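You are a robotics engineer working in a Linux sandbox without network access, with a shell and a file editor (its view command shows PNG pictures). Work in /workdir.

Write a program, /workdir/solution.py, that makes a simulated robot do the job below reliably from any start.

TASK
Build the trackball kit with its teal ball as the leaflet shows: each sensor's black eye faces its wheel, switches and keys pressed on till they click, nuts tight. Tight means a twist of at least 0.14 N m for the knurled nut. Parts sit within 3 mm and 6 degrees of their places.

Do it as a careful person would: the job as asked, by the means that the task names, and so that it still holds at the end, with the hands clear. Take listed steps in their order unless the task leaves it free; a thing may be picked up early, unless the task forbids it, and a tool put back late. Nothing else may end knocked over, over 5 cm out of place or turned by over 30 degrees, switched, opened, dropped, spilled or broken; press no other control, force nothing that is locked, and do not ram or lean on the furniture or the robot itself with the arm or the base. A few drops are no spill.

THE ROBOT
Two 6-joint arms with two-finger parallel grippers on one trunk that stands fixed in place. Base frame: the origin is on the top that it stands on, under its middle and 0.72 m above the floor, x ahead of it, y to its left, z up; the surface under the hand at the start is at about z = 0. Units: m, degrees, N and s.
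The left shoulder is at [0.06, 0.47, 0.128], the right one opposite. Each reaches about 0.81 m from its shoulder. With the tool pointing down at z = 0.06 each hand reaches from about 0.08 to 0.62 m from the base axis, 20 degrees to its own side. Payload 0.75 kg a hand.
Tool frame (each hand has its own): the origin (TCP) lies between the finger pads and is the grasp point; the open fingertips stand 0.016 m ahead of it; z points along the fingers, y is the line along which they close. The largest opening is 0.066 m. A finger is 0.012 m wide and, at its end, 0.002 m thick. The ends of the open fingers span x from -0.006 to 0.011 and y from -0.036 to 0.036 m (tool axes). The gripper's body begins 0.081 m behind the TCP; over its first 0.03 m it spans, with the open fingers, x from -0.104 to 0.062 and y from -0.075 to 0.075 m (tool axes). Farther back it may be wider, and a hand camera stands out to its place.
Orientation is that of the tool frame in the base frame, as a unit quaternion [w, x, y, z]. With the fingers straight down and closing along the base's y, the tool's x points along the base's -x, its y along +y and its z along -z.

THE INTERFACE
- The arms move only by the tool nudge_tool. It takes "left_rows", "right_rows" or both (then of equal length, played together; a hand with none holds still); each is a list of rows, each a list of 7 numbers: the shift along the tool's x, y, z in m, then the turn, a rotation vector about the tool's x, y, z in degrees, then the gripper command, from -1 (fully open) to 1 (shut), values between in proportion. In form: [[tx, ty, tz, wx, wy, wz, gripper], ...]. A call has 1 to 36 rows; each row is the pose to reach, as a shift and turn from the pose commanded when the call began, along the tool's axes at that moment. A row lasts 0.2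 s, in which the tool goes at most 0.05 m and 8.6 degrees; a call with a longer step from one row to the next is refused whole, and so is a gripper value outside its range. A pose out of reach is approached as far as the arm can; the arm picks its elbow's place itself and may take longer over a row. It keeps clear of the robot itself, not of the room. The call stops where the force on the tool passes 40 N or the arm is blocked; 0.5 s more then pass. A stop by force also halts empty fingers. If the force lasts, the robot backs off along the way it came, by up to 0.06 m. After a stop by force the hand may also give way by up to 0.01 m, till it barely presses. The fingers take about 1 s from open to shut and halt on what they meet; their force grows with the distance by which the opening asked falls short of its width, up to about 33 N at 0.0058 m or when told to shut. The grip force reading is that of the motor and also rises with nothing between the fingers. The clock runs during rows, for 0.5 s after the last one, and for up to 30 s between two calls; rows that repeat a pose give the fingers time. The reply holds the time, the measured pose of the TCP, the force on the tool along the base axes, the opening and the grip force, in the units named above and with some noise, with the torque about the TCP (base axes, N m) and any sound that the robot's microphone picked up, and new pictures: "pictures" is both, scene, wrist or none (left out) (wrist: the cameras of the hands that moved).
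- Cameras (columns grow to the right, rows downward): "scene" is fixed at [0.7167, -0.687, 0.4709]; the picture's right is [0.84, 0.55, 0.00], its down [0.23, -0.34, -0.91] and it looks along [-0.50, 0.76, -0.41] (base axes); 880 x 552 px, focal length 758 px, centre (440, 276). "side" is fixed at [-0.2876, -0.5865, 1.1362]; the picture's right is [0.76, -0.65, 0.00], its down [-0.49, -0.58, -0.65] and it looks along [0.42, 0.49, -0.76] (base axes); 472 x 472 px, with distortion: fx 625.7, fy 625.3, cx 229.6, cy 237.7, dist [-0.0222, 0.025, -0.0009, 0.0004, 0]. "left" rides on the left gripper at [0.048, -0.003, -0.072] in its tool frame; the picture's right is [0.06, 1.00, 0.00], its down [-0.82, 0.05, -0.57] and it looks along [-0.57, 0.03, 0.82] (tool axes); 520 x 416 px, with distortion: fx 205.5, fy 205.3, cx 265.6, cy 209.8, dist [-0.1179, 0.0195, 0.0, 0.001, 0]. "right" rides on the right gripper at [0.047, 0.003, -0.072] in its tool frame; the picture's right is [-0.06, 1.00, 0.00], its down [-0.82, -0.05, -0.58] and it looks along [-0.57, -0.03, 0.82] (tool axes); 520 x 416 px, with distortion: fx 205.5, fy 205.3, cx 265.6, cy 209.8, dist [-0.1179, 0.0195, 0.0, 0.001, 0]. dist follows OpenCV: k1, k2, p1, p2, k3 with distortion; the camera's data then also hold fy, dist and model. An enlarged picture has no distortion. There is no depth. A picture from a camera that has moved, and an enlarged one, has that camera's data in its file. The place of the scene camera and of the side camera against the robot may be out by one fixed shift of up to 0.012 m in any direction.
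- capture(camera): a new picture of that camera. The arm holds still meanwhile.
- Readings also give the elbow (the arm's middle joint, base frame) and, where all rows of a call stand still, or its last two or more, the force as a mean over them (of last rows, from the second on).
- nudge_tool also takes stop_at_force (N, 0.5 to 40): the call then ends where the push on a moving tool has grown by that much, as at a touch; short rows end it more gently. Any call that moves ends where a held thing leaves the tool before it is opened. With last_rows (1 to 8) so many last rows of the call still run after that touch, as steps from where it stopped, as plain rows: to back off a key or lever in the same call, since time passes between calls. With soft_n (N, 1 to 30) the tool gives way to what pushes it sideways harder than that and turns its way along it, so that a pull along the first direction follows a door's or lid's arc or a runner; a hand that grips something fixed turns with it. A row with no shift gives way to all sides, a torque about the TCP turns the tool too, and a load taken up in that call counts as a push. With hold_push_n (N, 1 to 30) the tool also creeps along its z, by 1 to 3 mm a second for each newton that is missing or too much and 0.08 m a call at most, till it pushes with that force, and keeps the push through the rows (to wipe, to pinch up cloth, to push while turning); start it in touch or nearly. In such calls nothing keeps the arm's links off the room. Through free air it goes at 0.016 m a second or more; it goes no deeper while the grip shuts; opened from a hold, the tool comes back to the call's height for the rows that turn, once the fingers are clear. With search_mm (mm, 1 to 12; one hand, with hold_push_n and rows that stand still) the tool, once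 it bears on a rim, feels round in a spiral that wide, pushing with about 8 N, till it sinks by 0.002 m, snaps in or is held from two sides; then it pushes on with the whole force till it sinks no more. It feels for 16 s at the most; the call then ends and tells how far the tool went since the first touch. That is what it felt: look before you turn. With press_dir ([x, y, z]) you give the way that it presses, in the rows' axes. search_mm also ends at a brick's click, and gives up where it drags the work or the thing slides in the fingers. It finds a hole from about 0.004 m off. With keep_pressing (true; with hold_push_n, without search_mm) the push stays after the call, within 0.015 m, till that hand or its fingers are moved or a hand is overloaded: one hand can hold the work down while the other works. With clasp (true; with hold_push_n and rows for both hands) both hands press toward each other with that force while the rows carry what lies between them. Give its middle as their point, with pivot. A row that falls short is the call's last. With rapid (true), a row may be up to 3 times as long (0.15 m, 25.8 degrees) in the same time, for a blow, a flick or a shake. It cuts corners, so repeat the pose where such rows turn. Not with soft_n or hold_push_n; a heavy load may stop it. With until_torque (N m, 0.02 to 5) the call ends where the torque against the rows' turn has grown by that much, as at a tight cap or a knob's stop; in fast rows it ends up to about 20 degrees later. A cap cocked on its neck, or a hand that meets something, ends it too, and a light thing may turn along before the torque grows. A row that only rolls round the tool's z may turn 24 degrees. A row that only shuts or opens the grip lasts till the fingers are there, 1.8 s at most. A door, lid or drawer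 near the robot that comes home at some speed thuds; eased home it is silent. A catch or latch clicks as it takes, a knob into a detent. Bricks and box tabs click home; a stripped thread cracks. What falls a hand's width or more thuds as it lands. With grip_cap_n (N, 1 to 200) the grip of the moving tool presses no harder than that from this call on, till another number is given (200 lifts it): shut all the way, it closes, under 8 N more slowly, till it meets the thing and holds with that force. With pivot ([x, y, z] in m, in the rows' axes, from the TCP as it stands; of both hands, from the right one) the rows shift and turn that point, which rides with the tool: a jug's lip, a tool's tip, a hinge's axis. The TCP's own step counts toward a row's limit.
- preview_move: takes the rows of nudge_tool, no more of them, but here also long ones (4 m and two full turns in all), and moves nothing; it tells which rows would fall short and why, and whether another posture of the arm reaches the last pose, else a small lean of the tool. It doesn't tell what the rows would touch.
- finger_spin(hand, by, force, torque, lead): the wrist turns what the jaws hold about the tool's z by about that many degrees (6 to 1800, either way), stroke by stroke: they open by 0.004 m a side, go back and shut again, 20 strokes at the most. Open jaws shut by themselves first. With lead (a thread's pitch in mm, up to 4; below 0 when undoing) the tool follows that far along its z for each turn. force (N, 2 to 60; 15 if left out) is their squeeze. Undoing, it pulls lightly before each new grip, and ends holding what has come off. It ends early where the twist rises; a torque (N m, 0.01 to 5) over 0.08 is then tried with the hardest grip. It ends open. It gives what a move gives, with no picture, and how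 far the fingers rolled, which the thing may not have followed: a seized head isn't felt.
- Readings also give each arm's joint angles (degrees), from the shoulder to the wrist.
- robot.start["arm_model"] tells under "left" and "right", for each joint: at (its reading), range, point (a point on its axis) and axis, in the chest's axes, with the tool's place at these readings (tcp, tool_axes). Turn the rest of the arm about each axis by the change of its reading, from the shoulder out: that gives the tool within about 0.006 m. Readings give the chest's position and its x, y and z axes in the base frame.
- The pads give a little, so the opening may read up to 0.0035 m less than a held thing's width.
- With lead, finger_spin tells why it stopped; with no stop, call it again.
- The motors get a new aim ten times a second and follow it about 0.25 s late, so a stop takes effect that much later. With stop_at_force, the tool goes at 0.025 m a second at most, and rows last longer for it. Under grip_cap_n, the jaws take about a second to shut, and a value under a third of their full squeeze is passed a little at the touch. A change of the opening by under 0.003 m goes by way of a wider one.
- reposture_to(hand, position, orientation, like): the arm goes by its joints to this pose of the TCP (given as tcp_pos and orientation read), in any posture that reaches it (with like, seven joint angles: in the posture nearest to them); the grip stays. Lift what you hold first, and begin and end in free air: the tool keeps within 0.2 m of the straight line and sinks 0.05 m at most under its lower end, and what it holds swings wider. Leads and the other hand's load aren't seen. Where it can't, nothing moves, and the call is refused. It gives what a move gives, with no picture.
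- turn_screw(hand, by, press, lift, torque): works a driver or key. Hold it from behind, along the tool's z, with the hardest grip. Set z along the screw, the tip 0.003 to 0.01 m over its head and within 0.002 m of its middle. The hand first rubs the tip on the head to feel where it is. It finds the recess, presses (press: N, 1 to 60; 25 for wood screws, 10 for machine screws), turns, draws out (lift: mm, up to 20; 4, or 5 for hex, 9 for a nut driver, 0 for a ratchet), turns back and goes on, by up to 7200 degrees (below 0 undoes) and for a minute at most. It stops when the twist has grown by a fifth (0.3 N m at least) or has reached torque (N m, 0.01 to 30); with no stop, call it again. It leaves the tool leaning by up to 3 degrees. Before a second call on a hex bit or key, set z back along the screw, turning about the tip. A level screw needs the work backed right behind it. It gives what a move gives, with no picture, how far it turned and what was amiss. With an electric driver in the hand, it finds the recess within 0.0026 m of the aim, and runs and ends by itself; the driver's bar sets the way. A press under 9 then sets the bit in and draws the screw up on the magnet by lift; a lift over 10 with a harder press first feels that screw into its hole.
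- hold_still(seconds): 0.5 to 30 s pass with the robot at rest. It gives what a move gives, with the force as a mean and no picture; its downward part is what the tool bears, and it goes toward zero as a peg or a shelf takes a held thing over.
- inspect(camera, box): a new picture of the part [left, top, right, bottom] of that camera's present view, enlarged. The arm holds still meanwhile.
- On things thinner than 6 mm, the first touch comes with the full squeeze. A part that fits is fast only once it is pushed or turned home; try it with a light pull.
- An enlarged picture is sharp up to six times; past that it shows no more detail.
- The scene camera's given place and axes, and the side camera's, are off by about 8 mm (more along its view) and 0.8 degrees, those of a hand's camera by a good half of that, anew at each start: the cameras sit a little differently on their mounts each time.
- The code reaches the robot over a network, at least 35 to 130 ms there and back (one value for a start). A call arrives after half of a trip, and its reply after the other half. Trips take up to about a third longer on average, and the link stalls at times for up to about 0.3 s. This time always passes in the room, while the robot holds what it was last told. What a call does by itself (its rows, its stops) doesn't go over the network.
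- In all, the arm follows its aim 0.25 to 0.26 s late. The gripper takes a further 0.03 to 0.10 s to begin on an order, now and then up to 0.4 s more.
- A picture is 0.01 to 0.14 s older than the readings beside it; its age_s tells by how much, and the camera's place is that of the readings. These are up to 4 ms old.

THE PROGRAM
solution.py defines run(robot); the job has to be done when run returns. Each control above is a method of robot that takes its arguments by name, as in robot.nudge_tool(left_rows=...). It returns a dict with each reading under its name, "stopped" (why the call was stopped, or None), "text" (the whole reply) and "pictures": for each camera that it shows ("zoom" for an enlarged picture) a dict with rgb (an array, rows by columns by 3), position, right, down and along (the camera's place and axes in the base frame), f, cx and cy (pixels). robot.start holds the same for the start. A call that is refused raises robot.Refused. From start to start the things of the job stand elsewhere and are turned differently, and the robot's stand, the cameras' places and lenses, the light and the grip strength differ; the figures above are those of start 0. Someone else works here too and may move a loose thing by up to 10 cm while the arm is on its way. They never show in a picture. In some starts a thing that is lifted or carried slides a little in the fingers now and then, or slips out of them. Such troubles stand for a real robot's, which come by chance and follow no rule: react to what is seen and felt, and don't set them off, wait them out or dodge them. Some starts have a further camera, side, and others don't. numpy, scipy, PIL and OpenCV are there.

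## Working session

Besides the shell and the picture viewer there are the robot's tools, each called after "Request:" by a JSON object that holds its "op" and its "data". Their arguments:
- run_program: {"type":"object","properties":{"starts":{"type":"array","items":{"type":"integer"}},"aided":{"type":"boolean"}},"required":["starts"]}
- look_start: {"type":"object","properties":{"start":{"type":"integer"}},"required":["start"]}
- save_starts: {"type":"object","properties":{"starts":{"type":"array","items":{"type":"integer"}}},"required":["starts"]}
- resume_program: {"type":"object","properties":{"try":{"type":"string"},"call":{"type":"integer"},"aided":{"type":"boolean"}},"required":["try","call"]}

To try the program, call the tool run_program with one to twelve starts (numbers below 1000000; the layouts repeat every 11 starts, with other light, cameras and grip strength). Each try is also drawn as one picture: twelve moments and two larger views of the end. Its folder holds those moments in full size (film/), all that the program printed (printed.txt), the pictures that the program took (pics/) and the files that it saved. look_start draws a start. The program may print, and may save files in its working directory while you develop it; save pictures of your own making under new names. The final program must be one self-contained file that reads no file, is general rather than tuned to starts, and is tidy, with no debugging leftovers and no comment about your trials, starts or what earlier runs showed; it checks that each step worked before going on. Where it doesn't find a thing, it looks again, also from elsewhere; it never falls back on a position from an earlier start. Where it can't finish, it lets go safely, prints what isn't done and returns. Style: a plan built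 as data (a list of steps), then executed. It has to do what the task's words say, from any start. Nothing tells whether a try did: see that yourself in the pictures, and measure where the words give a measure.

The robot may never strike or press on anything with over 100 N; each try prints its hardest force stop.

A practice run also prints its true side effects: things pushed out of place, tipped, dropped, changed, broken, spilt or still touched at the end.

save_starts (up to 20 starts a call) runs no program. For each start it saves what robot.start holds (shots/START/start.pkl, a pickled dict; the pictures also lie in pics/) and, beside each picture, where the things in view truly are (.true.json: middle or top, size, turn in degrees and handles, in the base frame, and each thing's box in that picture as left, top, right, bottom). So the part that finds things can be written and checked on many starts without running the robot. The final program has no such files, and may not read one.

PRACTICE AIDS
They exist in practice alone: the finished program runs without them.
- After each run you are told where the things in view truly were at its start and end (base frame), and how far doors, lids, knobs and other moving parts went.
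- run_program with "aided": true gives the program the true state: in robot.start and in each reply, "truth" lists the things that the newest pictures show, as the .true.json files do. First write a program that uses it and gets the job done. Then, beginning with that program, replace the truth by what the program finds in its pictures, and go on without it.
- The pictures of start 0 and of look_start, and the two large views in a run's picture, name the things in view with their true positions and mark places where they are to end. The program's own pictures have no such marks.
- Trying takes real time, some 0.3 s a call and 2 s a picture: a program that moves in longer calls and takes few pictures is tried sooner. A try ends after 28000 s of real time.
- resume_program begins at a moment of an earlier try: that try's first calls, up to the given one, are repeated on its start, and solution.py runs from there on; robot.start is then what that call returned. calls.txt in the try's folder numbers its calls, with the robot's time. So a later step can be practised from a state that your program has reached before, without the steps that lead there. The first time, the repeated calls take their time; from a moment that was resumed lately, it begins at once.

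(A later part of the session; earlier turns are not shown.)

```bash
cd /workdir; cat src/g_finding.py src/h_scout.py
```

```text
# ---------------------------------------------------------------- recognising things

TABLE_TONE = np.float32([0, 0.085, 0.26])
ANY_HUE, ANY = (-90, 270), (-9, 9)
PAINTS = {  # ranges of hue, of vividness, and of lightness against the table; gloss makes a paint pale
    "red": [((0, 46), (0.38, 9), ANY), ((-15, 30), (0.22, 9), (0.1, 9))],
    "orange": [((50, 70), (0.62, 9), ANY)],
    "yellow": [((73, 100), (0.5, 9), ANY), ((84, 100), (0.3, 9), (0.25, 9))],
    "green": [((120, 191), (0.17, 9), ANY)],
    "teal": [((185, 217), (0.25, 9), ANY)],
    "blue": [((212, 255), (0.25, 9), ANY)],
    "cork": [((52, 69), (0.34, 0.66), (-0.2, 9))],
    "wood": [((30, 72), (0.2, 0.7), ANY)],
    "walnut": [((-90, 65), ANY, (-9, 0.1)), (ANY_HUE, (0, 0.25), ANY)],
    "steel": [(ANY_HUE, (0, 0.33), ANY)],
    "black": [(ANY_HUE, (0, 0.25), (-9, -0.3))],
    "white": [(ANY_HUE, (0, 0.25), (-0.3, 9))],
}
SHARPNESS = {"faint": 0.016, "busy": 0.025, "sharp": 0.036}
FLAT_PAINTS = ("slate", "wood", "walnut")  # of broad faces that other things may lie on


@dataclass(eq=False)
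class Thing:
    kind: Kind
    pose: np.ndarray
    likeness: float = 0.0  # by edges and paints
    quality: float = 0.0  # by edges alone

    @property
    def shape(self):
        return self.kind.shape.at(self.pose)

    @property
    def middle(self):
        return carry(self.pose, self.kind.middle)


def disc(radius):
    return cv2.getStructuringElement(cv2.MORPH_ELLIPSE, (2 * radius + 1, 2 * radius + 1))


@functools.lru_cache(maxsize=1)
def colours(photo, table_tone):
    """Hue, vividness and lightness, with the colour cast taken out by the table's known tone."""
    light, a, b = cv2.split(cv2.GaussianBlur(tones(photo), (0, 0), 0.8) + (TABLE_TONE - np.float32(table_tone)))
    return (np.degrees(np.arctan2(b, a)) + 90) % 360 - 90, np.hypot(a, b), light


def paint_mask(view, paint):
    """Where the picture has that paint, or edges of that sharpness in any colour."""
    if paint in SHARPNESS:
        detail = ((tones(view.photo) - cv2.GaussianBlur(tones(view.photo), (0, 0), 1.3)) ** 2).sum(2)
        return cv2.GaussianBlur(detail, (0, 0), 1.2) > SHARPNESS[paint] ** 2
    values = colours(view.photo, tuple(view.arm.table_tone))
    return np.any([np.all([(low <= value) & (value < high) for value, (low, high) in zip(values, ranges)], axis=0)
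                   for ranges in PAINTS[paint]], axis=0)


def paint_agreement(view, shape, blockers):
    """The share of the shape's paints that the picture has in the right places."""
    outline = view.project(shape.corners())
    pixels = np.stack(np.meshgrid(*np.linspace(outline.min(0), outline.max(0), 40).T), -1).reshape(-1, 2)
    pixels = pixels[view.shows(pixels)]
    _, which = (shape + blockers + view.fingers).first_hit(view.eye, view.rays(pixels))
    shares, weights = [0.9], [0.01]
    for paint in {solid[3] for solid in shape.solids} & set(PAINTS):
        own = np.isin(which, [k for k, solid in enumerate(shape.solids) if solid[3] == paint])
        if own.any():
            shares.append(paint_mask(view, paint)[tuple(np.int32(pixels[own]).T[::-1])].mean())
            weights.append(np.sqrt(own.sum()))
    return float(np.average(shares, weights=weights))


def judge(view, kind, fit, blockers, odds=1.0):
    agreement = paint_agreement(view, kind.shape.at(fit.pose), blockers) if fit.samples > 30 else 0.0
    return Thing(kind, fit.pose, odds * fit.quality * agreement, fit.quality)


def level_under(spot, shape):
    """The height of the broad face, or else of the table, that lies under a spot."""
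    return max([0.0] + [corners[:, 2].max() for corners, normals, limits, paint in shape.solids if paint in FLAT_PAINTS
                        and (normals @ np.r_[spot[:2], corners[:, 2].mean()] < limits).all()])


def recognise(view, kind, spot, reach, blockers):
    """The thing that lies within reach of the spot in the way that edges and paints speak for most."""
    scale = view.focal / length(spot - view.eye)
    cell = int(np.clip(kind.radius * scale / 20, 3, 8))
    level, things = level_under(spot, blockers), []
    for rest in kind.rests:
        period = 360 / kind.fold if abs(rest[2, 2]) > 0.999 else 360
        guesses = []
        for yaw in np.arange(0, period, min(10, period / 3)):
            pose = shift(z=level) @ spin(z=yaw) @ rest
            middle = carry(pose, kind.middle)
            pose = shift(*(view.on_level(view.project(spot), middle[2]) - middle)) @ pose
            guesses.append(slide(view, kind.shape, pose, reach * scale, cell=cell))
        for _, pose in sorted(guesses, key=lambda guess: -guess[0])[:4]:
            fit = refine([(view, kind.shape, blockers)], pose, spread(10, 10, 5, 1, 1, 10),
                         blurs=(1.3 * cell, 3, 1.6, 1.1))
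            things.append(judge(view, kind, fit, blockers, 1.0 if rest is kind.rests[0] else 0.8))
    return max(things, key=lambda thing: thing.likeness)


# ---------------------------------------------------------------- what is known of the table

MAP_CORNER, MAP_SIZE = np.array([-150, -750]), (1000, 1500)  # maps have a cell for each millimetre
TRUNK = (rod(50, 0, 45, "robot") + rod(30, 0, 115, "robot") + prism(span(-140, 20, -20, 20), 0, 400, "robot"))
ARM_FOOT = rod(112, 0, 40, "robot") + rod(75, 0, 170, "robot")


def cells(points):
    return np.clip(np.round(points[..., :2] - MAP_CORNER), 0, np.array(MAP_SIZE) - 1).astype(np.int32)


def silhouette(view, solids):
    mask = np.zeros(view.size[::-1], np.uint8)
    for corners, *_ in solids:
        if carry(inverse(view.camera), corners)[:, 2].min() > 1:
            cv2.fillConvexPoly(mask, cv2.convexHull(np.int32(np.round(view.project(corners)))), 1)
    return mask


def unexplained(views, paint, known):
    """A map of where the views have a paint that the known solids do not account for."""
    chart = np.zeros(MAP_SIZE[::-1], np.uint8)
    for view in views:
        flat = silhouette(view, [solid for solid in known.solids if solid[3] in FLAT_PAINTS])
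        others = silhouette(view, [solid for solid in (known + view.fingers).solids if solid[3] not in FLAT_PAINTS])
        covered = cv2.dilate(others | (flat - cv2.erode(flat, disc(16))), disc(7))
        corners = np.float32([[0, 0], [1, 0], [1, 1], [0, 1]] * view.size)
        warp = cv2.getPerspectiveTransform(corners, np.float32(view.on_level(corners, 12)[:, :2] - MAP_CORNER))
        mask = np.uint8(paint_mask(view, paint) & (covered == 0))
        chart |= cv2.warpPerspective(mask, warp, MAP_SIZE, flags=cv2.INTER_NEAREST)
    return chart


def patches(chart, gap):
    """The middle and radius of each patch of a map, gaps up to twice gap being bridged."""
    outlines, _ = cv2.findContours(cv2.dilate(chart, disc(gap)), cv2.RETR_LIST, cv2.CHAIN_APPROX_SIMPLE)
    circles = [cv2.minEnclosingCircle(outline) for outline in outlines if cv2.contourArea(outline, True) < 0]
    return [(np.r_[middle + MAP_CORNER, 12], radius - gap) for middle, radius in circles]


class Bench:
    """The kit as far as it is built, the loose things, and the heights of all that is unknown."""

    def __init__(self, arms):
        self.robot_shape = TRUNK + join(ARM_FOOT.at(shift(*arm.links.shoulder[:2])) for arm in arms)
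        self.base = None
        self.kit = BASE
        self.loose = []
        self.lost = []  # things to look for near their last places
        self.mistakes = []  # sightings that a closer look did not bear out
        self.clutter = np.zeros(MAP_SIZE[::-1], np.float32)

    def shape(self, without=None):
        kit = Shape() if self.base is None else self.kit.at(self.base)
        things = join(thing.shape for thing in self.loose if thing is not without)
        return (self.robot_shape + kit + things).only_solids()

    def around(self, spot, without=None):
        """The solids near a spot."""
        return Shape((), [solid for solid in self.shape(without).solids if solid[3] != "robot"
                          and length(np.clip(spot, solid[0].min(0), solid[0].max(0)) - spot) < 70])

    def discard(self, thing):
        self.loose.remove(thing)
        self.lost.append(thing)
        self.mistakes.append(thing)

    def refuted(self, thing):
        return sum(other.kind is thing.kind and length(other.middle - thing.middle) < 12 for other in self.mistakes) > 1

    def chart_clutter(self, views):
        """Take what the views leave unexplained for heaps, the higher the broader they are."""
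        busy = cv2.morphologyEx(unexplained(views, "sharp", self.shape()), cv2.MORPH_CLOSE, disc(3))
        _, labels, stats, _ = cv2.connectedComponentsWithStats(busy)
        busy[(stats[:, cv2.CC_STAT_AREA] < 150)[labels]] = 0
        heaps = cv2.morphologyEx(busy, cv2.MORPH_CLOSE, disc(25))
        self.clutter = heaps * np.minimum(22 + 2 * cv2.distanceTransform(heaps, cv2.DIST_L2, 3), 300)


# ---------------------------------------------------------------- looking over the table

LANE_X, LANE_Z = 300.0, 200.0
STATIONS = {"left": (470, 335, 200, 70), "right": (-420, -275, -130)}
VANTAGES = ((0, 0), (50, -60), (-50, 40))  # successive sweeps are shifted ahead and outward by these
CALIBRATION_VIEWS = ((-90, 120, 0), (-45, 190, 12), (0, 100, 15), (45, 170, -8), (90, 110, 8), (135, 130, 0))
NEARBY = 160.0
RECOGNISED = 0.3  # the least likeness that counts as having found a thing


class Scout:
    """Finds things with the hand cameras, from a lane high above the table."""

    def __init__(self, arms, bench):
        self.arms, self.bench = arms, bench
        self.views, self.near = [], None
        self.vantages = itertools.cycle(VANTAGES)

    def station(self, arm, y, x=LANE_X):
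        """The pose over the lane at y that is nearest to x."""
        poses = [shift(place, y, LANE_Z) @ spin(z=90 * arm.sign) @ DOWN
                 for place in np.linspace(np.clip(x, LANE_X - 100, LANE_X + 100), LANE_X, 6)]
        return next((pose for pose in poses if arm.leeway(pose) > 10), poses[-1])

    def enter_lane(self, arm, y, x=LANE_X):
        target = self.station(arm, y, x)
        if np.abs(twist_between(arm.pose, target) / spread(25, 25, 25, 10, 10, 10)).max() > 1:
            rise = max(0.0, 140 - arm.pose[2, 3])
            arm.move(*([shift(z=rise) @ arm.pose] if rise else []), target)

    def make_way(self, for_arm=None):
        for arm in self.arms:
            if arm is not for_arm:
                self.enter_lane(arm, STATIONS[arm.side][0])

    def sweep(self, near=None):
        """Take pictures of the whole table or the part near a spot, from other places than the last time."""
        self.views, self.near, (ahead, outward) = [], near, next(self.vantages)
        for arm in self.arms:
            views = []
            for y in np.add(STATIONS[arm.side], arm.sign * outward):
                if near is None or abs(y - near[1]) < NEARBY:
                    self.make_way(arm)
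                    arm.grip = -1.0
                    self.enter_lane(arm, y, LANE_X + ahead)
                    views += [arm.snap([left, 0, left + 250, 200]) for left in (30, 250)]
            if near is None:
                arm.table_tone = np.median([tones(view.photo)[:330:4, ::4].copy() for view in views], axis=(0, 1, 2))
            self.views += views

    def close_ups(self, leads):
        """An enlarged picture for each lead of a spot and its radius."""
        pictures = {}
        for index in sorted(range(len(leads)), key=lambda k: leads[k][0][1]):
            spot, radius = leads[index][:2]
            arm = self.arms[0 if spot[1] > 0 else 1]
            self.make_way(arm)
            self.enter_lane(arm, spot[1] + arm.sign * 35, spot[0])
            pictures[index] = arm.look(spot, radius + 20)
        return [pictures[index] for index in range(len(leads))]

    def search(self, wanted, cue=None):
        """Find things of the wanted kinds in the last sweep, by their own paints or by the given cue."""
        views, known = [view.arm.framed(view) for view in self.views], self.bench.shape()
        leads = []
        for paint in sorted({cue or kind.cue for kind in wanted}):
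            for spot, radius in patches(unexplained(views, paint, known), 22 if paint == "blue" else 3):
                kinds = [kind for kind in dict.fromkeys(wanted)
                         if paint == (cue or kind.cue) and 0.3 * kind.radius < radius < 1.3 * kind.radius + 15]
                on_table = 0 < spot[0] < 680 and abs(spot[1]) < 560
                if kinds and on_table and (self.near is None or length((spot - self.near)[:2]) < NEARBY):
                    leads.append((spot, max(radius, *(kind.radius for kind in kinds)), kinds, radius))
        sightings = []
        for view, (spot, _, kinds, radius) in sorted(zip(self.close_ups(leads), leads), key=lambda x: -x[1][1]):
            near = [thing.shape for thing in sightings if length(thing.middle - spot) < 70]
            blockers = self.bench.around(spot) + join(near).only_solids()
            found = [recognise(view, kind, spot, 10 + abs(kind.radius - radius), blockers) for kind in kinds]
            NOTE("lead", spot, radius, [(t.kind.name, t.likeness, t.pose) for t in found], view.call)
            thing = max(found, key=lambda thing: thing.likeness)
            if thing.likeness > RECOGNISED and not self.bench.refuted(thing):
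                sink = thing.shape.corners()[:, 2].min() - level_under(thing.middle, blockers)
                ray = thing.middle - view.eye
                thing.pose = shift(*-sink * ray / ray[2]) @ thing.pose
                sightings.append(thing)
        things, wanted = [], list(wanted)
        for thing in sorted(sightings, key=lambda thing: -thing.likeness):
            twin = any(other.kind is thing.kind and length(other.middle - thing.middle) < thing.kind.radius
                       for other in things + self.bench.loose)
            if thing.kind in wanted and not twin:
                wanted.remove(thing.kind)
                things.append(thing)
        return things

    def missing(self, wanted):
        wanted = list(wanted)
        for thing in self.bench.loose:
            if thing.kind in wanted:
                wanted.remove(thing.kind)
        return wanted

    def take_stock(self, wanted):
        """Find the wanted kinds anew in the last sweep, beginning with those on the rack."""
        self.bench.loose = []
        for rack in self.search([RACKS]):
            racked = [Thing(kind, rack.pose @ place) for kind, place in RACKED if kind in wanted]
            self.bench.loose.append(rack)
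            for thing, view in zip(racked, self.close_ups([(thing.middle, thing.kind.radius) for thing in racked])):
                blockers = rack.shape.only_solids()
                fit = track(view, thing.kind.shape, thing.pose, spread(3, 3, 2, 1, 1, 2), blockers)
                thing = judge(view, thing.kind, fit, blockers)
                NOTE("racked", thing.kind.name, thing.likeness)
                self.bench.loose += [thing] * (thing.likeness > RECOGNISED)
        self.add_missing(wanted)
        self.bench.chart_clutter([view.arm.framed(view) for view in self.views])

    def add_missing(self, wanted):
        """Look for what is missing by its paint, then by its edges."""
        self.bench.loose += self.search([kind for kind in self.missing(wanted) if kind.cue in PAINTS])
        for cue in ("busy", "faint"):
            self.bench.loose += self.search(self.missing(wanted), cue)

    def locate(self, wanted):
        """See to it that the first of the wanted kinds is known: look where things were lost, then everywhere."""
        while self.bench.lost:
            thing = self.bench.lost.pop()
            self.sweep(thing.middle)
            self.add_missing([kind for kind in wanted if kind is thing.kind])
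        if self.missing(wanted[:1]):
            self.follow_base()
            self.sweep()
            self.take_stock(wanted)
            NOTE('loose',[(t.kind.name,t.likeness,t.pose) for t in self.bench.loose])

    def find_base(self):
        self.bench.base = None
        for _ in range(2):
            self.sweep()
            for thing in self.search([BASES]):
                self.bench.base = levelled(thing.pose)
                return
        raise Setback("the base was not found")

    def follow_base(self):
        """Find the kit, as far as it is built, in the neighbourhood of its last place."""
        kind = Kind("kit", self.bench.kit, "blue")
        for reach in (130, 20):
            spot = carry(self.bench.base, kind.middle)
            [view] = self.close_ups([(spot, kind.radius + reach)])
            thing = recognise(view, kind, spot, reach, Shape())
            NOTE("info", "follow", thing.likeness, twist_between(self.bench.base, thing.pose))
            if thing.likeness < RECOGNISED:
                raise Setback("the base was not found")
            self.bench.base = levelled(thing.pose)

    def calibrate(self):
        """Learn each camera's place from the fingers, and each arm's offsets from views of the base."""
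        for arm in self.arms:
            self.enter_lane(arm, arm.sign * 400)
        for arm in self.arms:
            views = []
            for opening in (6, 30, FULL_OPENING):
                arm.set_opening(opening)
                views.append(arm.snap([170, 120, 370, 280]))
            NOTE("mount", set_mount(arm, views))
        self.find_base()
        views = []
        for arm in self.arms:
            self.make_way(arm)
            spot = carry(self.bench.base, [0, -25, 20])
            outward = spot - arm.links.shoulder
            bearing = spin(z=np.degrees(np.arctan2(outward[1], outward[0])))
            for roll, distance, lean in CALIBRATION_VIEWS:
                for extra in range(0, 40, 5):
                    target = (shift(*spot) @ bearing @ spin(y=-lean - extra) @ spin(z=arm.sign * roll) @ DOWN
                              @ shift(-25, 0, -distance))
                    if arm.leeway(target) > 8:
                        arm.move(target)
                        views.append(arm.look(spot, 95))
                        break
        for deviation in (spread(20, 20, 10, 3, 3, 4), spread(4, 4, 4, 1, 1, 1)):
            placed = [view.arm.framed(view) for view in views]
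            fits = [track(view, BASE, self.bench.base, deviation) for view in placed]
            fits = [refine([(view, BASE, Shape())], fit.pose, spread(20, 20, 20, 5, 5, 5), blurs=(1.6, 1.1))
                    for view, fit in zip(placed, fits)]
            sightings = [(view, fit) for view, fit in zip(placed, fits) if fit.quality > 0.45]
            if any(sum(view.arm is arm for view, _ in sightings) < 2 for arm in self.arms):
                raise Setback("the base was not seen well enough to calibrate the arms")
            self.bench.base = adjust_arms(self.arms, sightings, self.bench.base)
            NOTE("calib", [fit.quality for fit in fits], self.bench.base, [(a.offsets, a.stand, a.mount, a.table_tone) for a in self.arms], [twist_between(self.bench.base, v.arm.framed(v).camera @ inverse(v.camera) @ f.pose) for v, f in sightings], [v.call for v in views])
```

```bash
cd /workdir; cat src/i_routes.py src/j_builder.py
```

```text
# ---------------------------------------------------------------- choosing holds and routes

GAPS = (2.5, 4.5, 7.0)  # room beside a thing that the fingers may open to
RELAY_COST = 9.0  # of setting a thing down to take it anew, in the units of a hold's cost
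RELAY_SPOTS = ((190, 0), (250, 60), (250, -60), (330, 200), (330, -200))


def fill(shape, counts):
    """Points throughout a shape whose solids have eight corners."""
    u, v, w = (part.ravel() for part in np.meshgrid(*(np.linspace(0, 1, count) for count in counts)))
    face = np.array([u * v, (1 - u) * v, (1 - u) * (1 - v), u * (1 - v)])
    return np.vstack([np.vstack([face * (1 - w), face * w]).T @ corners for corners, *_ in shape.solids])


HAND_POINTS = fill(join(prism(span(*extent[:4]), *extent[4:], "robot") for extent in (
    (-27, 31, -64, 64, -81, -44), (-17, 17, -75, 75, -110, -81), (35, 62, -22, 22, -95, -70),
    (-104, -30, -22, 22, -150, -95), (-35, 35, -35, 35, -230, -110))), (6, 11, 3))


class Relief:
    """The height of everything on the table: exactly, for the fingers, and padded, for the rest of the hand."""

    def __init__(self, shape, clutter):
        self.exact = np.zeros_like(clutter)
        for corners, *_ in sorted(shape.solids, key=lambda solid: solid[0][:, 2].max()):
            cv2.fillConvexPoly(self.exact, cv2.convexHull(cells(corners)), float(corners[:, 2].max()))
        self.padded = cv2.dilate(self.exact, disc(8)) + 6
        self.clutter = clutter

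    @staticmethod
    def headroom(heights, poses, points):
        """For each pose, the least height of the points over the map."""
        placings = (carry(pose, points) for pose in poses)
        return np.array([(placed[:, 2] - heights.T[tuple(cells(placed).T)]).min() for placed in placings])

    def room(self, tools, width):
        """For each tool pose: the widest free gap beside a thing of that width, and a cost for what is near."""
        gaps, cost = np.zeros(len(tools)), 12.0 * (self.headroom(self.clutter, tools, HAND_POINTS) < 15)
        free = np.flatnonzero(self.headroom(self.padded, tools, HAND_POINTS) > 0)
        for gap in GAPS:
            points = fill(Shape((), finger_shape(width + 2 * gap).solids[::4]), (5, 3, 7))
            points = np.vstack([points, fill(Shape((), finger_shape(width + 2 * gap).solids[1::4]), (7, 4, 4))])
            free = free[self.headroom(self.exact, tools[free], points) > 1]
            gaps[free] = gap
            cost[free] += 4.0 * (self.headroom(self.clutter, tools[free], points) < 0)
        return gaps, np.where(gaps > 0, cost + 0.15 * (GAPS[-1] - gaps) ** 2, np.inf)


@dataclass
class Stay:
    """A thing at one pose. For each arm and hold: the cost, the best symmetry, and the gap that is free."""
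    pose: np.ndarray
    cost: np.ndarray
    symmetry: np.ndarray
    gap: np.ndarray


def assess(arms, relief, kind, pose, steepest=50.0, lean_cost=1.0):
    tools = pose @ kind.symmetries[:, None] @ kind.grips
    lean = np.degrees(np.arccos(np.clip(-tools[..., 2, 2], -1, 1)))
    cost, gaps = np.full((len(arms), *lean.shape), np.inf), np.zeros(lean.shape)
    upright = (lean < steepest) & (np.abs(tools[..., 2, 1]) < 0.3)
    for arm, own in zip(arms, cost):
        if upright.any():
            leeway = np.minimum(arm.leeway(tools[upright]), arm.leeway(shift(z=45) @ tools[upright]))
            twist = np.abs(arm.angles_for(tools[upright])[:, [3, 5]]) @ [0.5, 0.25]
            own[upright] = np.where(leeway > 3, 40 / (np.abs(leeway) + 4) + twist, np.inf)
    for width in np.unique(kind.widths):
        chosen = np.isfinite(cost).any(0) & (kind.widths == width)
        gaps[chosen], crowding = relief.room(tools[chosen], width)
        cost[:, chosen] += crowding + lean_cost * (lean[chosen] / 15) ** 1.3
    best = cost.argmin(1)
    return Stay(pose, cost.min(1), best, gaps[best, np.arange(len(kind.grips))])


@dataclass
class Route:
    """How to take a thing and where to put it: on its seat if final, else down on the table."""
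    arm: Arm
    grip: np.ndarray
    width: float
    gaps: tuple
    target: np.ndarray
    final: bool
    cost: float


def free_spots(relief, kind, wishes):
    """For each wished place on the table, a roomy one near it."""
    space = cv2.distanceTransform(np.uint8(relief.exact + relief.clutter == 0), cv2.DIST_L2, 3)
    places = np.argwhere(space > kind.radius + 12)
    roominess = np.minimum(space[tuple(places.T)], kind.radius + 55)
    places = places[:, ::-1] + MAP_CORNER
    return sorted({tuple(places[(np.linalg.norm(places - wish, axis=1) - 2 * roominess).argmin()]) for wish in wishes})


def relay_stays(arms, bench, thing):
    """The thing set down in every steady way on some free places of the table."""
    relief = Relief(bench.shape(without=thing), bench.clutter)
    return [assess(arms, relief, thing.kind, shift(*spot) @ spin(z=yaw) @ rest)
            for spot in free_spots(relief, thing.kind, RELAY_SPOTS) for rest in thing.kind.steady_rests
            for yaw in np.arange(0, 360 / thing.kind.fold if rest[2, 2] > 0.999 else 360, 30)]


def plan_route(arms, bench, thing, step):
    """The first leg of the cheapest way to the step's seat, with the thing set down between if need be."""
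    kind, seat = thing.kind, bench.base @ shift(z=step.drop) @ step.seat
    here = assess(arms, Relief(bench.shape(), bench.clutter), kind, thing.pose)
    goal = assess(arms, Relief(bench.shape(without=thing) + kind.shape.at(seat), bench.clutter), kind, seat,
                  steepest=5 if step.finish == "tighten" else 35, lean_cost=6.0)
    stays, onward = [goal], goal.cost[None]
    if (here.cost + goal.cost).min() > RELAY_COST + 5:
        stays += relay_stays(arms, bench, thing)
        costs = np.array([stay.cost for stay in stays[1:]])
        for _ in range(3):
            remaining = RELAY_COST + (costs + onward.min(0)).min((1, 2), keepdims=True)
            onward = np.concatenate([goal.cost[None], costs + remaining])
    total = here.cost + onward
    index, *hold = np.unravel_index(total.argmin(), total.shape)
    hold, there = tuple(hold), stays[index]
    first, second = kind.symmetries[here.symmetry[hold]], kind.symmetries[there.symmetry[hold]]
    return Route(arms[hold[0]], first @ kind.grips[hold[1]], kind.widths[hold[1]], (here.gap[hold], there.gap[hold]),
                 there.pose @ second @ inverse(first), there is goal, total.min())


# ---------------------------------------------------------------- building

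CONFIRMED = 0.42  # the least quality of a fit at close range
ATTEMPTS = 5


@dataclass
class Load:
    """A thing in the fingers, with its pose in the tool's frame."""
    thing: Thing
    route: Route
    in_hand: np.ndarray
    width: float
    quality: float = 0.75

    def tool_for(self, pose):
        return pose @ inverse(self.in_hand)


class Builder:
    def __init__(self, robot):
        self.robot = robot
        self.arms = [Arm(robot, side) for side in ("left", "right")]
        self.bench = Bench(self.arms)
        self.scout = Scout(self.arms, self.bench)
        self.arm, self.load = self.arms[0], None
        self.remaining = list(PLAN)

    def travel(self, target):
        """Rise, cross over everything on the way, and come down on the target."""
        arm, start = self.arm, self.arm.pose
        self.scout.make_way(arm)
        relief = Relief(self.bench.shape(), self.bench.clutter)
        heights = np.maximum(np.maximum(relief.padded, relief.clutter), 35)
        points = np.vstack([HAND_POINTS, fill(finger_shape(arm.width), (3, 2, 3))])
        if self.load:
            points = np.vstack([points, carry(self.load.in_hand, self.load.thing.kind.shape.corners())])
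        inward = [shift(np.clip(LANE_X - pose[0, 3], -80, 100)) @ pose for pose in (start, target)]
        ways = []
        for way in ([], inward[:1], inward[1:], inward):
            way = [start, *way, target]
            poses = np.vstack([arm.links.between(a, b, np.linspace(0, 1, 20)) for a, b in itertools.pairwise(way)])
            level = (poses[:, 2, 3] - relief.headroom(heights, poses, points)).max() + 12
            if all(arm.leeway(pose) > 0 for pose in way[1:-1]):
                ways.append((level + 25 * len(way), min(level, LANE_Z), way))
        _, level, way = min(ways, key=lambda option: option[0])
        way = [shift(z=max(0.0, level - pose[2, 3])) @ pose for pose in way]
        arm.move(*way, target)

    def measure(self, thing, deviation, afresh=False):
        """Bring the thing's pose up to date from a close look; give how far it changed."""
        kind, before = thing.kind, thing.pose
        view = self.arm.look(thing.middle, kind.radius + 2.5 * deviation[0] + 3)
        blockers = self.bench.around(thing.middle, without=thing)
        found = judge(view, kind, track(view, kind.shape, thing.pose, deviation, blockers), blockers)
        if afresh:
            other = recognise(view, kind, thing.middle, 20, blockers)
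            found = other if other.likeness > found.likeness + 0.05 else found
        NOTE("measure", kind.name, found.likeness, found.pose, twist_between(before, found.pose))
        if found.quality < CONFIRMED or found.likeness < 0.8 * RECOGNISED:
            self.bench.discard(thing)
            raise Setback(f"the {kind.name} is not where it was seen")
        thing.pose = found.pose
        return np.linalg.norm(carry(thing.pose, kind.hull) - carry(before, kind.hull), axis=1).max()

    def hover(self, thing, route, height):
        """The route's hold on the thing, raised until the fingertips are that high above it."""
        tool = thing.pose @ route.grip
        return shift(z=thing.shape.corners()[:, 2].max() + height - carry(tool, [PAD, 0, FINGERTIP])[2]) @ tool

    def approach(self, step):
        """Bring a hand over the handiest part for the step; give the part and its route."""
        self.scout.locate([later.kind for later in self.remaining])
        for _ in range(3):
            things = [thing for thing in self.bench.loose if thing.kind is step.kind]
            if not things:
                raise Setback(f"no {step.kind.name} was found")
            astray = [thing for thing in things if length((thing.pose - self.bench.base @ step.seat)[:3, 3]) < 25]
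            options = [(thing, plan_route(self.arms, self.bench, thing, step)) for thing in astray or things]
            thing, route = min(options, key=lambda option: option[1].cost)
            if not np.isfinite(route.cost):
                self.bench.discard(thing)
                raise Setback(f"no hand can get hold of the {step.kind.name}")
            NOTE("route", step.name, route.arm.side, route.cost, route.width, route.gaps, route.final, route.grip, route.target)
            self.arm = route.arm
            self.arm.set_opening(route.width + 2 * route.gaps[0])
            self.travel(self.hover(thing, route, 25 + 0.6 * thing.kind.radius))
            if self.measure(thing, spread(6, 6, 3, 1, 1, 5), afresh=True) < 12:
                return thing, route
        raise Setback(f"the {step.kind.name} does not stay in one place")

    def pick(self, thing, route):
        arm = self.arm
        arm.move(self.hover(thing, route, 8))
        self.measure(thing, spread(2, 2, 2, 0.7, 0.7, 2))
        arm.lower(shift(z=3) @ thing.pose @ route.grip)
        self.measure(thing, spread(1.5, 1.5, 1, 0.5, 0.5, 2))
        arm.lower(thing.pose @ route.grip)
        NOTE("grasp", twist_between(thing.pose @ route.grip, arm.pose), inverse(arm.pose) @ thing.pose)
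        arm.relax()
        arm.set_opening(0)
        NOTE("shut", arm.width, route.width, arm.reply[arm.side + "_gripper_force"])
        if not -5 < arm.width - route.width < 2.5:
            raise Setback(f"the fingers did not close on the {thing.kind.name}")
        self.load = Load(thing, route, inverse(route.grip), arm.width)
        self.bench.loose.remove(thing)
        arm.move(shift(z=18) @ arm.pose, pace=5)
        self.check_hold()

    def check_hold(self):
        if self.arm.width < self.load.width - 4:
            raise Setback(f"the {self.load.thing.kind.name} slipped out of the fingers")

    def measure_load(self):
        """Bring the pose in the hand up to date."""
        self.check_hold()
        arm, load, kind = self.arm, self.load, self.load.thing.kind
        view = arm.look(carry(arm.pose @ load.in_hand, kind.middle), kind.radius + 8)
        view = view.placed(arm.mount, finger_shape(arm.width).only_solids())
        fit = track(view, kind.shape, load.in_hand, spread(1.5, 0.7, 1.2, 3, 4, 2), level=False)
        if fit.quality < load.quality - 0.08:
            pivot = shift(PAD, 0, FINGERTIP - 3)
            guesses = [pivot @ spin(y=swing) @ inverse(pivot) @ load.in_hand for swing in range(-36, 37, 9)]
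            fits = [track(view, kind.shape, guess, spread(4, 0.7, 3, 3, 5, 2), level=False) for guess in guesses]
            fit = max([fit] + [other for other in fits if other.quality > fit.quality + 0.06], key=lambda f: f.quality)
        NOTE("load", kind.name, fit.quality, arm.pose @ fit.pose, twist_between(inverse(load.route.grip), fit.pose))
        if fit.quality < CONFIRMED:
            raise Setback(f"the {kind.name} is not seen well in the fingers")
        load.in_hand, load.quality = fit.pose, fit.quality

    def measure_kit(self, spot, kit_pose, deviation, blockers=None):
        """The kit's pose as this hand sees it from here, best known near the spot."""
        arm = self.arm
        view = arm.look(spot, 60)
        blockers = blockers or self.load.thing.kind.shape.at(arm.pose @ self.load.in_hand)
        centre = frame(kit_pose, spot)
        fit = track(view, self.bench.kit.at(inverse(centre) @ kit_pose), centre, deviation, blockers.only_solids())
        NOTE("kit", fit.quality, fit.pose @ inverse(centre) @ kit_pose, twist_between(centre, fit.pose), len(PLAN) - len(self.remaining))
        if fit.quality < CONFIRMED:
            self.bench.loose = [thing for thing in self.bench.loose if thing.kind is not self.remaining[0].kind]
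            raise Setback("the base is not where it was seen")
        return fit.pose @ inverse(centre) @ kit_pose

    def sink(self, target, firmest=4.0):
        """Lower the load towards the target until it rests on something; give the height that is left."""
        arm, tool, push = self.arm, self.load.tool_for(target), 0.0
        while push <= firmest and arm.pose[2, 3] > tool[2, 3] - 3:
            if arm.steer(tool, 2.5, self.load.in_hand[:3, 3], push=push, free=False) < 0.8:
                push += 2
            NOTE("sink", push, twist_between(target, arm.pose @ self.load.in_hand))
        return arm.pose[2, 3] - tool[2, 3]

    def let_go(self):
        arm, load = self.arm, self.load
        arm.relax()
        load.thing.pose, self.load = arm.pose @ load.in_hand, None
        self.bench.loose.append(load.thing)
        arm.set_opening(load.route.width + 2 * load.route.gaps[1])
        arm.move(self.hover(load.thing, load.route, 8), pace=6)

    def set_down(self, target):
        self.travel(self.load.tool_for(shift(z=20) @ target))
        self.check_hold()
        self.arm.move(self.load.tool_for(shift(z=9) @ target))
        self.sink(target, firmest=2)
        self.let_go()

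    def insert(self, step, seat):
        """Line the load up over its seat by sight and lower it in; give the kit's pose as seen from here."""
        arm, load, kit_pose = self.arm, self.load, self.bench.base
        self.travel(load.tool_for(shift(z=step.entry + 25) @ kit_pose @ seat))
        self.measure_load()
        kit_pose = self.measure_kit((kit_pose @ seat)[:3, 3], kit_pose, spread(3, 3, 1.5, 0.5, 0.5, 1.5))
        arm.heard = ""
        for _ in range(4):
            arm.move(load.tool_for(shift(z=step.entry + 14) @ kit_pose @ seat))
            arm.lower(load.tool_for(shift(z=step.entry + 6) @ kit_pose @ seat), load.in_hand[:3, 3])
            self.measure_load()
            kit_pose = self.measure_kit((kit_pose @ seat)[:3, 3], kit_pose, spread(1, 1, 1, 0.4, 0.4, 0.7))
            target = shift(z=step.drop) @ kit_pose @ seat
            if step.kind is BALLS:
                arm.lower(load.tool_for(target))
                return kit_pose
            self.sink(target)
            self.measure_load()
            left = arm.pose[2, 3] - load.tool_for(target)[2, 3]
            NOTE("info", "left", left, arm.heard)
            if left < step.entry - 2.5 and self.press(target) if step.finish == "click" else left < 2.5:
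                return kit_pose
            arm.move(shift(z=step.entry + 5 - left) @ arm.pose, pace=5)
        raise Setback(f"the {step.name} does not go in")

    def latched(self):
        return self.arm.heard.rfind("snap") > self.arm.heard.rfind("pop")

    def press(self, target):
        """Press the load down ever harder until it has clicked, and once more after that."""
        arm, load = self.arm, self.load
        for force in (7, 10, 13, 17, 21):
            home = self.latched()
            arm.steer(load.tool_for(target), 2.0, load.in_hand[:3, 3], push=force, free=False)
            NOTE("press", force, inverse(target) @ arm.pose @ load.in_hand, arm.reply["text"])
            if home:
                break
        return self.latched()

    def tighten(self):
        arm = self.arm
        arm.relax()
        arm.set_opening(0, grip_cap_n=10)
        for _ in range(12):
            reply = arm.roll(np.degrees(arm.angles[5]) + 135, until_torque=0.1)
            arm.look(arm.pose[:3, 3], 25)
            arm.relax()
            arm.set_opening(30)
            arm.roll(np.degrees(arm.angles[5]) - 135)
            arm.set_opening(0)
            arm.relax()
            if reply["stopped"]:
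                break
        arm.set_opening(0, grip_cap_n=200)

    def check_seat(self, thing, step, seat, kit_pose):
        thing.pose = kit_pose @ seat
        self.arm.move(shift(z=10 + 0.4 * thing.kind.radius) @ self.arm.pose)
        kit_pose = self.measure_kit(thing.pose[:3, 3], kit_pose, spread(2, 2, 1, 0.4, 0.4, 1), thing.shape)
        self.bench.base = levelled(kit_pose)
        thing.pose = kit_pose @ seat
        self.measure(thing, spread(2, 2, 1, 3, 3, 3))
        error = twist_between(seat, inverse(kit_pose) @ thing.pose)
        NOTE("seated", step.name, error)
        offsets = carry(thing.pose, thing.kind.hull) - carry(kit_pose @ seat, thing.kind.hull)
        if max(offsets[:, 2].max(), length(offsets.mean(0)[:2])) > 4:
            raise Setback(f"the {step.name} does not sit in its place")
        if step.finish == "click" and not self.latched():
            raise Setback(f"the {step.name} has sprung out again")

    def carry_out(self, step):
        for _ in range(5):
            thing, route = self.approach(step)
            self.pick(thing, route)
            if route.final:
                break
            self.measure_load()
            self.set_down(route.target)
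        else:
            raise Setback(f"the {step.name} could not be turned the right way")
        seat = shift(z=-step.drop) @ inverse(self.bench.base) @ route.target
        kit_pose = self.insert(step, seat)
        if step.finish == "tighten":
            self.tighten()
        self.let_go()
        self.check_seat(thing, step, seat, kit_pose)
        self.bench.loose.remove(thing)
        self.bench.kit += thing.kind.shape.at(seat)

    def recover(self):
        """Get the hand clear, with any load set down on a free place of the table."""
        arm = self.arm
        if self.load:
            arm.set_opening(0)
            if arm.width < self.load.width - 4:
                self.bench.lost.append(Thing(self.load.thing.kind, arm.pose))
                self.load = None
        else:
            arm.set_opening(arm.width + 8)
        arm.move(shift(z=np.clip(130 - arm.pose[2, 3], 0, 30)) @ arm.pose, pace=6)
        if self.load:
            thing = self.load.thing
            [spot] = free_spots(Relief(self.bench.shape(), self.bench.clutter), thing.kind, [thing.middle[:2]])
            self.set_down(shift(*(spot - thing.middle[:2]), -thing.shape.corners()[:, 2].min()) @ thing.pose)

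    def build(self):
        self.scout.calibrate()
        self.scout.take_stock([step.kind for step in self.remaining])
        NOTE('loose',[(t.kind.name,t.likeness,t.pose) for t in self.bench.loose]); cv2.imwrite('clutter.png',np.uint8(np.clip(self.bench.clutter*2,0,255)))
        while self.remaining:
            step = self.remaining[0]
            for _ in range(3):
                try:
                    self.carry_out(step)
                    break
                except Setback as setback:
                    print(f"{step.name}: {setback}")
                    NOTE("setback", str(setback))
                    try:
                        self.recover()
                    except Setback as setback:
                        print('recover', setback)
            self.remaining.pop(0)


def run(robot):
    builder = Builder(robot)
    builder.build()
    builder.scout.make_way()
```

```bash
cd /workdir; for f in rec ed e11 lib lg pv cl nuts t4 zs pl; do echo "#### $f"; cat dev/$f.py; done
```

```text
#### rec


import pickle, time, traceback
class Recorder:
    def __init__(s,robot): s._r=robot; s.start=robot.start; s.Refused=robot.Refused; s.log=[]; s.notes=[]
    def __getattr__(s,name):
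        def call(**kw):
            r=getattr(s._r,name)(**kw)
            s.log.append((name,kw,{k:(v if k!='pictures' else {c:{a:b for a,b in p.items() if a!='rgb'} for c,p in v.items()}) for k,v in r.items()}))
            return r
        return call
    def note(s,*a): s.notes.append((len(s.log),)+a)
def NOTE(*a): REC.note(*a)
_vi=View.__init__
def _vinit(s,*a): _vi(s,*a);s.call=len(REC.log)-1
View.__init__=_vinit
_run=run
def run(robot):
    global REC
    REC=Recorder(robot);t0=time.process_time()
    try: _run(REC)
    except Exception: print(traceback.format_exc()[-700:])
    finally:
        st={k:(v if k!='pictures' else {c:{a:b for a,b in p.items() if a!='rgb'} for c,p in v.items()}) for k,v in robot.start.items()}
        import resource;REC.note('cpu',round(time.process_time()-t0),resource.getrusage(0).ru_maxrss//1024)
        pickle.dump((st,REC.log,REC.notes),open('log.pkl','wb'))
#### ed
def sub(f,a,b):
    import glob
    f=glob.glob(f'/workdir/src/{f}_*.py')[0] if len(f)==1 else f
    s=open(f).read();assert s.count(a)==1,(f,a,s.count(a));open(f,'w').write(s.replace(a,b))
def cut(f,a,b,new):
    import glob
    f=glob.glob(f'/workdir/src/{f}_*.py')[0] if len(f)==1 else f
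    s=open(f).read();assert s.count(a)==1,(f,a,s.count(a));i=s.index(a);j=s.index(b,i+1) if b else len(s);open(f,'w').write(s[:i]+new+s[j:])
#### e11

PLAN[:]=[PLAN[10],PLAN[11],PLAN[12]]
_t=Builder.tighten
def tighten(self):
    a=self.arm
    NOTE('state',pickle.dumps((a.side,a.lead,a.friction,a.offsets,a.stand,a.mount)))
    _t(self)
    if 'first' in self.remaining[0].name:
        for k in range(45):
            r=a.play([(0,0,0,0,0,.8)]*3,a.angles+a.lead-np.radians([0,0,0,0,0,.8]))
            if k%5==4: a.look(a.pose[:3,3],60)
            if abs(r[a.side+'_ft_torque'][2])>.5: break
    else:
        for k in range(3):
            r=a.roll(50,1.5,until_torque=.2);a.look(a.pose[:3,3],60)
            if r['stopped']: break
Builder.tighten=tighten
#### lib
import sys,glob,pickle,os
sys.path.insert(0,'/workdir')
for _f in sorted(glob.glob('/workdir/src/*.py')): exec(compile(open(_f).read(),_f,'exec'))
from mont import grid,save,load
np.set_printoptions(suppress=True,linewidth=200,precision=2)
def campose(p):
    R=np.array([p['right'],p['down'],p['along']]).T;u,_,v=np.linalg.svd(R)
    return frame(u@v,np.array(p['position'])*1e3)
def draw(view,shape,blockers=Shape(),im=None,col=(255,0,255),s=1):
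    im=cv2.resize(view.photo.rgb,None,fx=s,fy=s,interpolation=cv2.INTER_CUBIC) if im is None else im
    for u in edge_samples(view,shape,blockers,most=3000)[1]:
        x,y=np.round((u+.5)*s-.5).astype(int);im[y,x]=col
    return im
def bundle(make,P,items,free,dev,rounds=(4,3,2,1.5,1.1,1.1),sig=2.0,verbose=False):
    """items: list of [[(view,arg,blockers)],pose,prior]"""
    P=dict(P);P0=dict(P)
    for sg in rounds:
        n=len(free);H=np.eye(n)/sig**2;g=np.array([(P0[k]-P[k])/sig**2 for k in free]);C={}
        def get(arg):
            if arg not in C:
                mk=(lambda P:make(P)) if arg is None else (lambda P:make(P,arg))
                S=mk(P);C[arg]=S,np.array([(mk({**P,k:P[k]+.01}).edges[:,:6]-S.edges[:,:6])/.01 for k in free])
            return C[arg]
        qs=[]
        for it in items:
            f=refine([(v,get(a)[0],b) for v,a,b in it[0]],it[1],dev,prior=it[2],blurs=(sg*1.5,sg));it[1]=f.pose;qs.append(f.quality)
            A=[];B=[];w=[];r=[]
            for v,a,b in it[0]:
                S,D=get(a);Sp=S.at(f.pose);W=Sp.edges[:,13].copy();Sp.edges[:,13]=np.arange(len(W))
                pts,pix,nor,idx=edge_samples(v,Sp,b,most=2000);idx=idx.astype(int)
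                if len(pts)<9: continue
                e=Sp.edges[idx];t=(np.linalg.norm(pts-e[:,:3],axis=1)/np.linalg.norm(e[:,3:6]-e[:,:3],axis=1))[None,:,None]
                d=(D[:,idx,:3]*(1-t)+D[:,idx,3:]*t)@f.pose[:3,:3].T
                J=pixel_rates(v,pts,nor,f.pose[:3,3]);fo,tr=match_edges(*edge_profiles(v,pix,nor,int(3*sg+3)),np.zeros(len(pts)),sg)
                A.append(J);B.append((d*J[None,:,:3]).sum(2).T);w.append(tr*W[idx]*.1);r.append(fo)
            if not A: continue
            A,B,w,r=map(np.concatenate,(A,B,w,r));St=np.diag(dev**-2.)
            Haa=np.linalg.inv(A.T*w@A+St);Hab=A.T*w@B
            H+=B.T*w@B-Hab.T@Haa@Hab;g+=B.T*w@r-Hab.T@Haa@(A.T*w@r-St@twist_between(it[2],f.pose))
        d=np.linalg.solve(H,g)
        for k,x in zip(free,d): P[k]+=x
        if verbose: print(sg,'q',np.round(np.mean(qs),3),np.round(min(qs),2),'step',np.round(abs(d).max(),2))
    sd=np.sqrt(np.diag(np.linalg.inv(H)))
    print('q',np.round(np.mean(qs),2),np.round(min(qs),2),{k:round(float(v),2) for k,v in P.items()},'loose',{k:round(float(s),2) for k,s in zip(free,sd) if s>.15})
    return P
import json
View.rgb=property(lambda s:s.photo.rgb)
def loadrun(run):
    d=run if os.path.isdir(run) else f'/workdir/runs/{run}'
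    st,log,notes=pickle.load(open(d+'/log.pkl','rb'));return d,st,log,notes
def runpics(d,log):
    """index of call -> picture with rgb loader"""
    files=sorted(f for f in glob.glob(d+'/pics/*_zoom.png'));files.sort(key=lambda f:int(os.path.basename(f).split('_')[0]))
    idx=[i for i,l in enumerate(log) if l[0]=='inspect']
    files=files[len(files)-len(idx):]
    return dict(zip(idx,files))
def getpic(log,files,i):
    p=dict(log[i][2]['pictures']['zoom']);p['rgb']=cv2.imread(files[i])[...,::-1].copy();return p
def plot(curves,w=300,h=260,title=''):
    im=np.full((h,w,3),255,np.uint8);P=np.vstack([np.c_[x,y] for x,y in curves]);lo,hi=P.min(0),P.max(0)
    cols=[(220,0,0),(0,150,0),(0,0,255),(200,140,0),(160,0,200),(0,170,190),(0,0,0)]
    for k,(x,y) in enumerate(curves):
        p=(np.c_[x,y]-lo)/np.maximum(hi-lo,1e-9)*[w-20,-(h-35)]+[10,h-10];cv2.polylines(im,[np.int32(p)],False,cols[k%7],1,cv2.LINE_AA)
    cv2.putText(im,f'{title} y {lo[1]:.2f}..{hi[1]:.2f}',(4,14),0,.45,(0,0,0));cv2.rectangle(im,(0,0),(w-1,h-1),(0,0,0));return im
class Rb: pass
def replay(run):
    """arms and a function giving the view of call i"""
    d,st,log,notes=loadrun(run);F=runpics(d,log);r=Rb();r.start=st;A={h:Arm(r,h) for h in('left','right')}
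    def view(i):
        a=A[log[i][1]['camera']];a.read(next((log[j][2] for j in range(i,-1,-1) if 'left_tcp_pos' in log[j][2]),st));return a.framed(View(getpic(log,F,i),a))
    return A,view,st,log,notes
D57=np.array([1,1,1,57.3,57.3,57.3])
def NOTE(*a): pass
TN={'trackball base':'base','slotted roller':'slotted roller','idler roller':'idler','wheel sensor':'sensor','top plate':'top plate','thumb wheel ring':'ring','resin ball':'teal ball','switch board':'switch board','wrist rest':'wrist rest','knurled nut':'nut','key switch':'switch','key cap':'key'}
KINDS={k.name:k for k in [s.kind for s in PLAN]+[BASES,RACKS]}
def calibrated(run):
    A,view,st,log,notes=replay(run);c=[n for n in notes if n[1]=='calib'][-1]
    for a,x in zip(A.values(),c[4]): a.offsets,a.stand,a.mount,a.table_tone=x
    return A,view,st,log,notes,c[3]
#### lg
from lib import *
np.set_printoptions(precision=1)
def f(x): return ' '.join(f'{v:.1f}' for v in np.ravel(x))
def show(run,only=None,kinds=None):
    d,st,log,notes=loadrun(run);cur='';last=''
    for n in notes:
        k=n[1]
        if k=='route': cur=n[2]
        if only and not any(o in cur for o in only): continue
        if kinds and k not in kinds: continue
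        if k=='route': s=f'\n== {n[2]} {n[3]} c{n[4]:.0f} w{n[5]} g{f(n[6])} {"" if n[7] else "RELAY "+f(n[9][:2,3])}'
        elif k=='measure': s=f'meas {n[3]:.2f} z{n[4][2,3]:.1f} [{f(n[5]*D57)}]'
        elif k=='grasp': s=f'grasp [{f(n[2]*D57)}]'
        elif k=='shut': s=f'shut {n[2]:.1f}'
        elif k=='load': s=f'load {n[3]:.2f} [{f(n[5]*D57)}]'
        elif k=='kit': s=f'kit {n[2]:.2f} [{f(n[4]*D57)}]'
        elif k=='sink': s=f'{"sink " if last!=k else ""}p{n[2]:.0f}({f(n[3][:3])})'
        elif k=='press': s=f'press {n[2]} {f(n[3][:3,3])} {"CLICK" if "click" in n[4] else ""} F{f(log[n[0]-1][2][[q for q in log[n[0]-1][1] if "rows" in q][0][:-4]+"force"])}'
        elif k=='seated': s=f'SEATED [{f(n[3]*D57)}]'
        elif k=='spin': s='spin '+n[2].split('left_tcp')[0][:330].replace('\n',' ')+f(n[3][:3,3])
        elif k in('setback','cpu','info'): s=k.upper()+' '+' '.join(x if isinstance(x,str) else f(x) for x in n[2:])
        else: continue
        print((s if k=='sink' and last==k else f'{s} @{n[0]}' if k in('route','setback','load','measure') else s),end='; ');last=k
    print()
if __name__=='__main__': show(sys.argv[1],sys.argv[2].split(',') if len(sys.argv)>2 and sys.argv[2] else None,sys.argv[3].split(',') if len(sys.argv)>3 else None)
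#### pv
from lib import *
# pv.py run call call ... : pictures with the fit noted right after them
run=sys.argv[1];A,view,st,log,notes,base=calibrated(run);ims=[]
for c in map(int,sys.argv[2:]):
    v=view(c-1);im=v.rgb.copy()
    for n in notes:
        if n[0]==c and n[1] in('measure','load'): draw(v,KINDS[n[2]].shape.at(n[4]),im=im)
        if n[0]==c and n[1]=='kit': draw(v,(BASE+join(s.kind.shape.at(s.seat) for s in PLAN[:n[5]])).at(n[3]),im=im)
    cv2.putText(im,str(c),(2,16),0,.6,(255,255,255),2);ims.append(im)
save('v/a.png',grid(ims,3 if len(ims)!=4 else 2))
#### cl
from lib import *
# cl.py run first last : calls
A,view,st,log,notes,base=calibrated(sys.argv[1])
for i in range(int(sys.argv[2]),int(sys.argv[3])+1):
    n,kw,r=log[i]
    if n=='inspect': print(i,'inspect',r.get('heard') or '');continue
    h=kw.get('hand') or [q for q in kw if 'rows' in q][0][:-5];a=A[h];a.read(r);rows=kw.get(h+'_rows',[[0]*7])
    print(i,h[0],len(rows),'t',r['time'],'tip',carry(a.pose,[0,0,16]).round(1),'q456',np.degrees(a.angles[3:]).round(1),'F',r[h+'_force'],'Tz',r[h+'_ft_torque'][2],'w',round(a.width,1),r[h+'_gripper_force'],r.get('heard') or '',(r['stopped'] or '')[:60])
#### nuts
from lib import *
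# nt.py run [which] : nut strokes
run=sys.argv[1];A,view,st,log,notes,base=calibrated(run)
starts=[n[0] for n in notes if n[1]=='state']
for s in (starts if len(sys.argv)<3 else [starts[int(sys.argv[2])]]):
    print('---',run,s);p0=None
    for i in range(s,min([n[0] for n in notes if n[0]>s and n[1]!='info']+[len(log)])):
        n,kw,r=log[i]
        if n=='inspect':
            T=r.get('truth',[]);nut=[t for t in T if t['name']=='knurled nut' and length(np.array(t['centre'])*1e3-a.pose[:3,3])<40];b=[t for t in T if t['name'] in('top plate',)]
            print('   truth',[(round(t['centre'][2]*1e3,1),round(t['yaw'])) for t in nut],[(np.round(np.array(t['centre'][:2])*1e3,1).tolist(),t['yaw']) for t in b]);continue
        h=kw.get('hand') or [q for q in kw if 'rows' in q][0][:-5];a=A[h];a.read(r);rows=kw[h+'_rows'];p=carry(a.pose,[0,0,13]);p0=p if p0 is None else p0
        if abs(rows[-1][5])>.5 and not any(rows[-1][:5]): print(i,h[0],'roll',round(rows[-1][5],1),'->',round(np.degrees(a.angles[5]),1),(p-p0).round(1),'F',r[h+'_force'],'Tz',r[h+'_ft_torque'][2],'w',round(a.width,1),r[h+'_gripper_force'],r.get('heard') or '',(r['stopped'] or '')[:90])
#### t4
from lib import *
for run in sys.argv[1:]:
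    d,st,log,notes=loadrun(run)
    print(run,len(log),sum(l[0]=='inspect' for l in log),[(i,l[2].get('heard'),(l[2]['stopped'] or '')[:70]) for i,l in enumerate(log) if 'heard' in l[2]['text'] or l[2]['stopped']])
#### zs
from lib import *
from collections import defaultdict
Z=defaultdict(list);L=defaultdict(list);S=defaultdict(list)
for run in sys.argv[1:]:
    d,st,log,notes=loadrun(run);k=0
    for n in notes:
        if n[1]=='route': name=n[2].split()[-1];side=n[3][0];k=0
        if n[1]=='measure':
            k+=1
            if k==2 and n[3]>.3: Z[name].append(f'{side}{n[4][2,3]:.1f}')
        if n[1]=='info' and n[2]=='left': L[name].append(round(float(n[3]),1))
        if n[1]=='seated': S[name].append(n[3]*D57)
for k in Z: print(k,'z',' '.join(Z[k]),'\n   left',*L[k],'\n   seated',np.mean(S[k],0).round(1) if S[k] else '',np.std(S[k],0).round(1) if S[k] else '')
#### pl
from lib import *
import time
def truth_bench(st):
    r=Rb();r.start=st;arms=[Arm(r,h) for h in('left','right')];b=Bench(arms);sw=['red switch','yellow switch']
    for t in st['truth']:
        nm=TN[t['name']];nm=sw.pop() if nm=='switch' else 'red key' if nm=='key' else nm;k=KINDS[nm]
        P=shift(*np.array(t['centre'])*1e3)@spin(z=t['yaw'])@spin(x=t['tilt'] if nm=='sensor' else 0)@shift(*-k.middle)
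        if nm=='base': P[2,3]=0;b.base=P
        else: b.loose.append(Thing(k,P))
        if nm=='idler': b.loose.append(Thing(RACKS,P@shift(0,-40,-32)))
    return arms,b
if __name__=='__main__':
  for s in map(int,sys.argv[1:]):
    arms,b=truth_bench(loadrun(f'011_start{s}')[1]);print('---',s,end=' ')
    for step in PLAN:
        th=[t for t in b.loose if t.kind is step.kind]
        if th:
            th=th[0];print('|',step.name.split()[-1],end=' ')
            for leg in range(5):
                t0=time.time()
                try: r=plan_route(arms,b,th,step)
                except Setback: print('NONE',end=' ');break
                ln=lambda T:round(np.degrees(np.arccos(np.clip(-(T@r.grip)[2,2],-1,1))))
                print(f'{r.arm.side[0]}{r.cost:.0f}'+(f' t{ln(th.pose)}/{ln(r.target)}' if ln(th.pose)+ln(r.target) else '')+(f' g{r.gaps[0]:.0f}/{r.gaps[1]:.0f}' if min(r.gaps)<7 else '')+(f' w{r.width}' if step.kind is SENSORS else '')+(f' >{r.target[:2,3].round()} {time.time()-t0:.1f}s' if not r.final else ''),end=' ')
                th.pose=r.target
                if r.final: break
            b.loose.remove(th)
        b.kit=b.kit+step.kind.shape.at(step.seat)
    print()
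```

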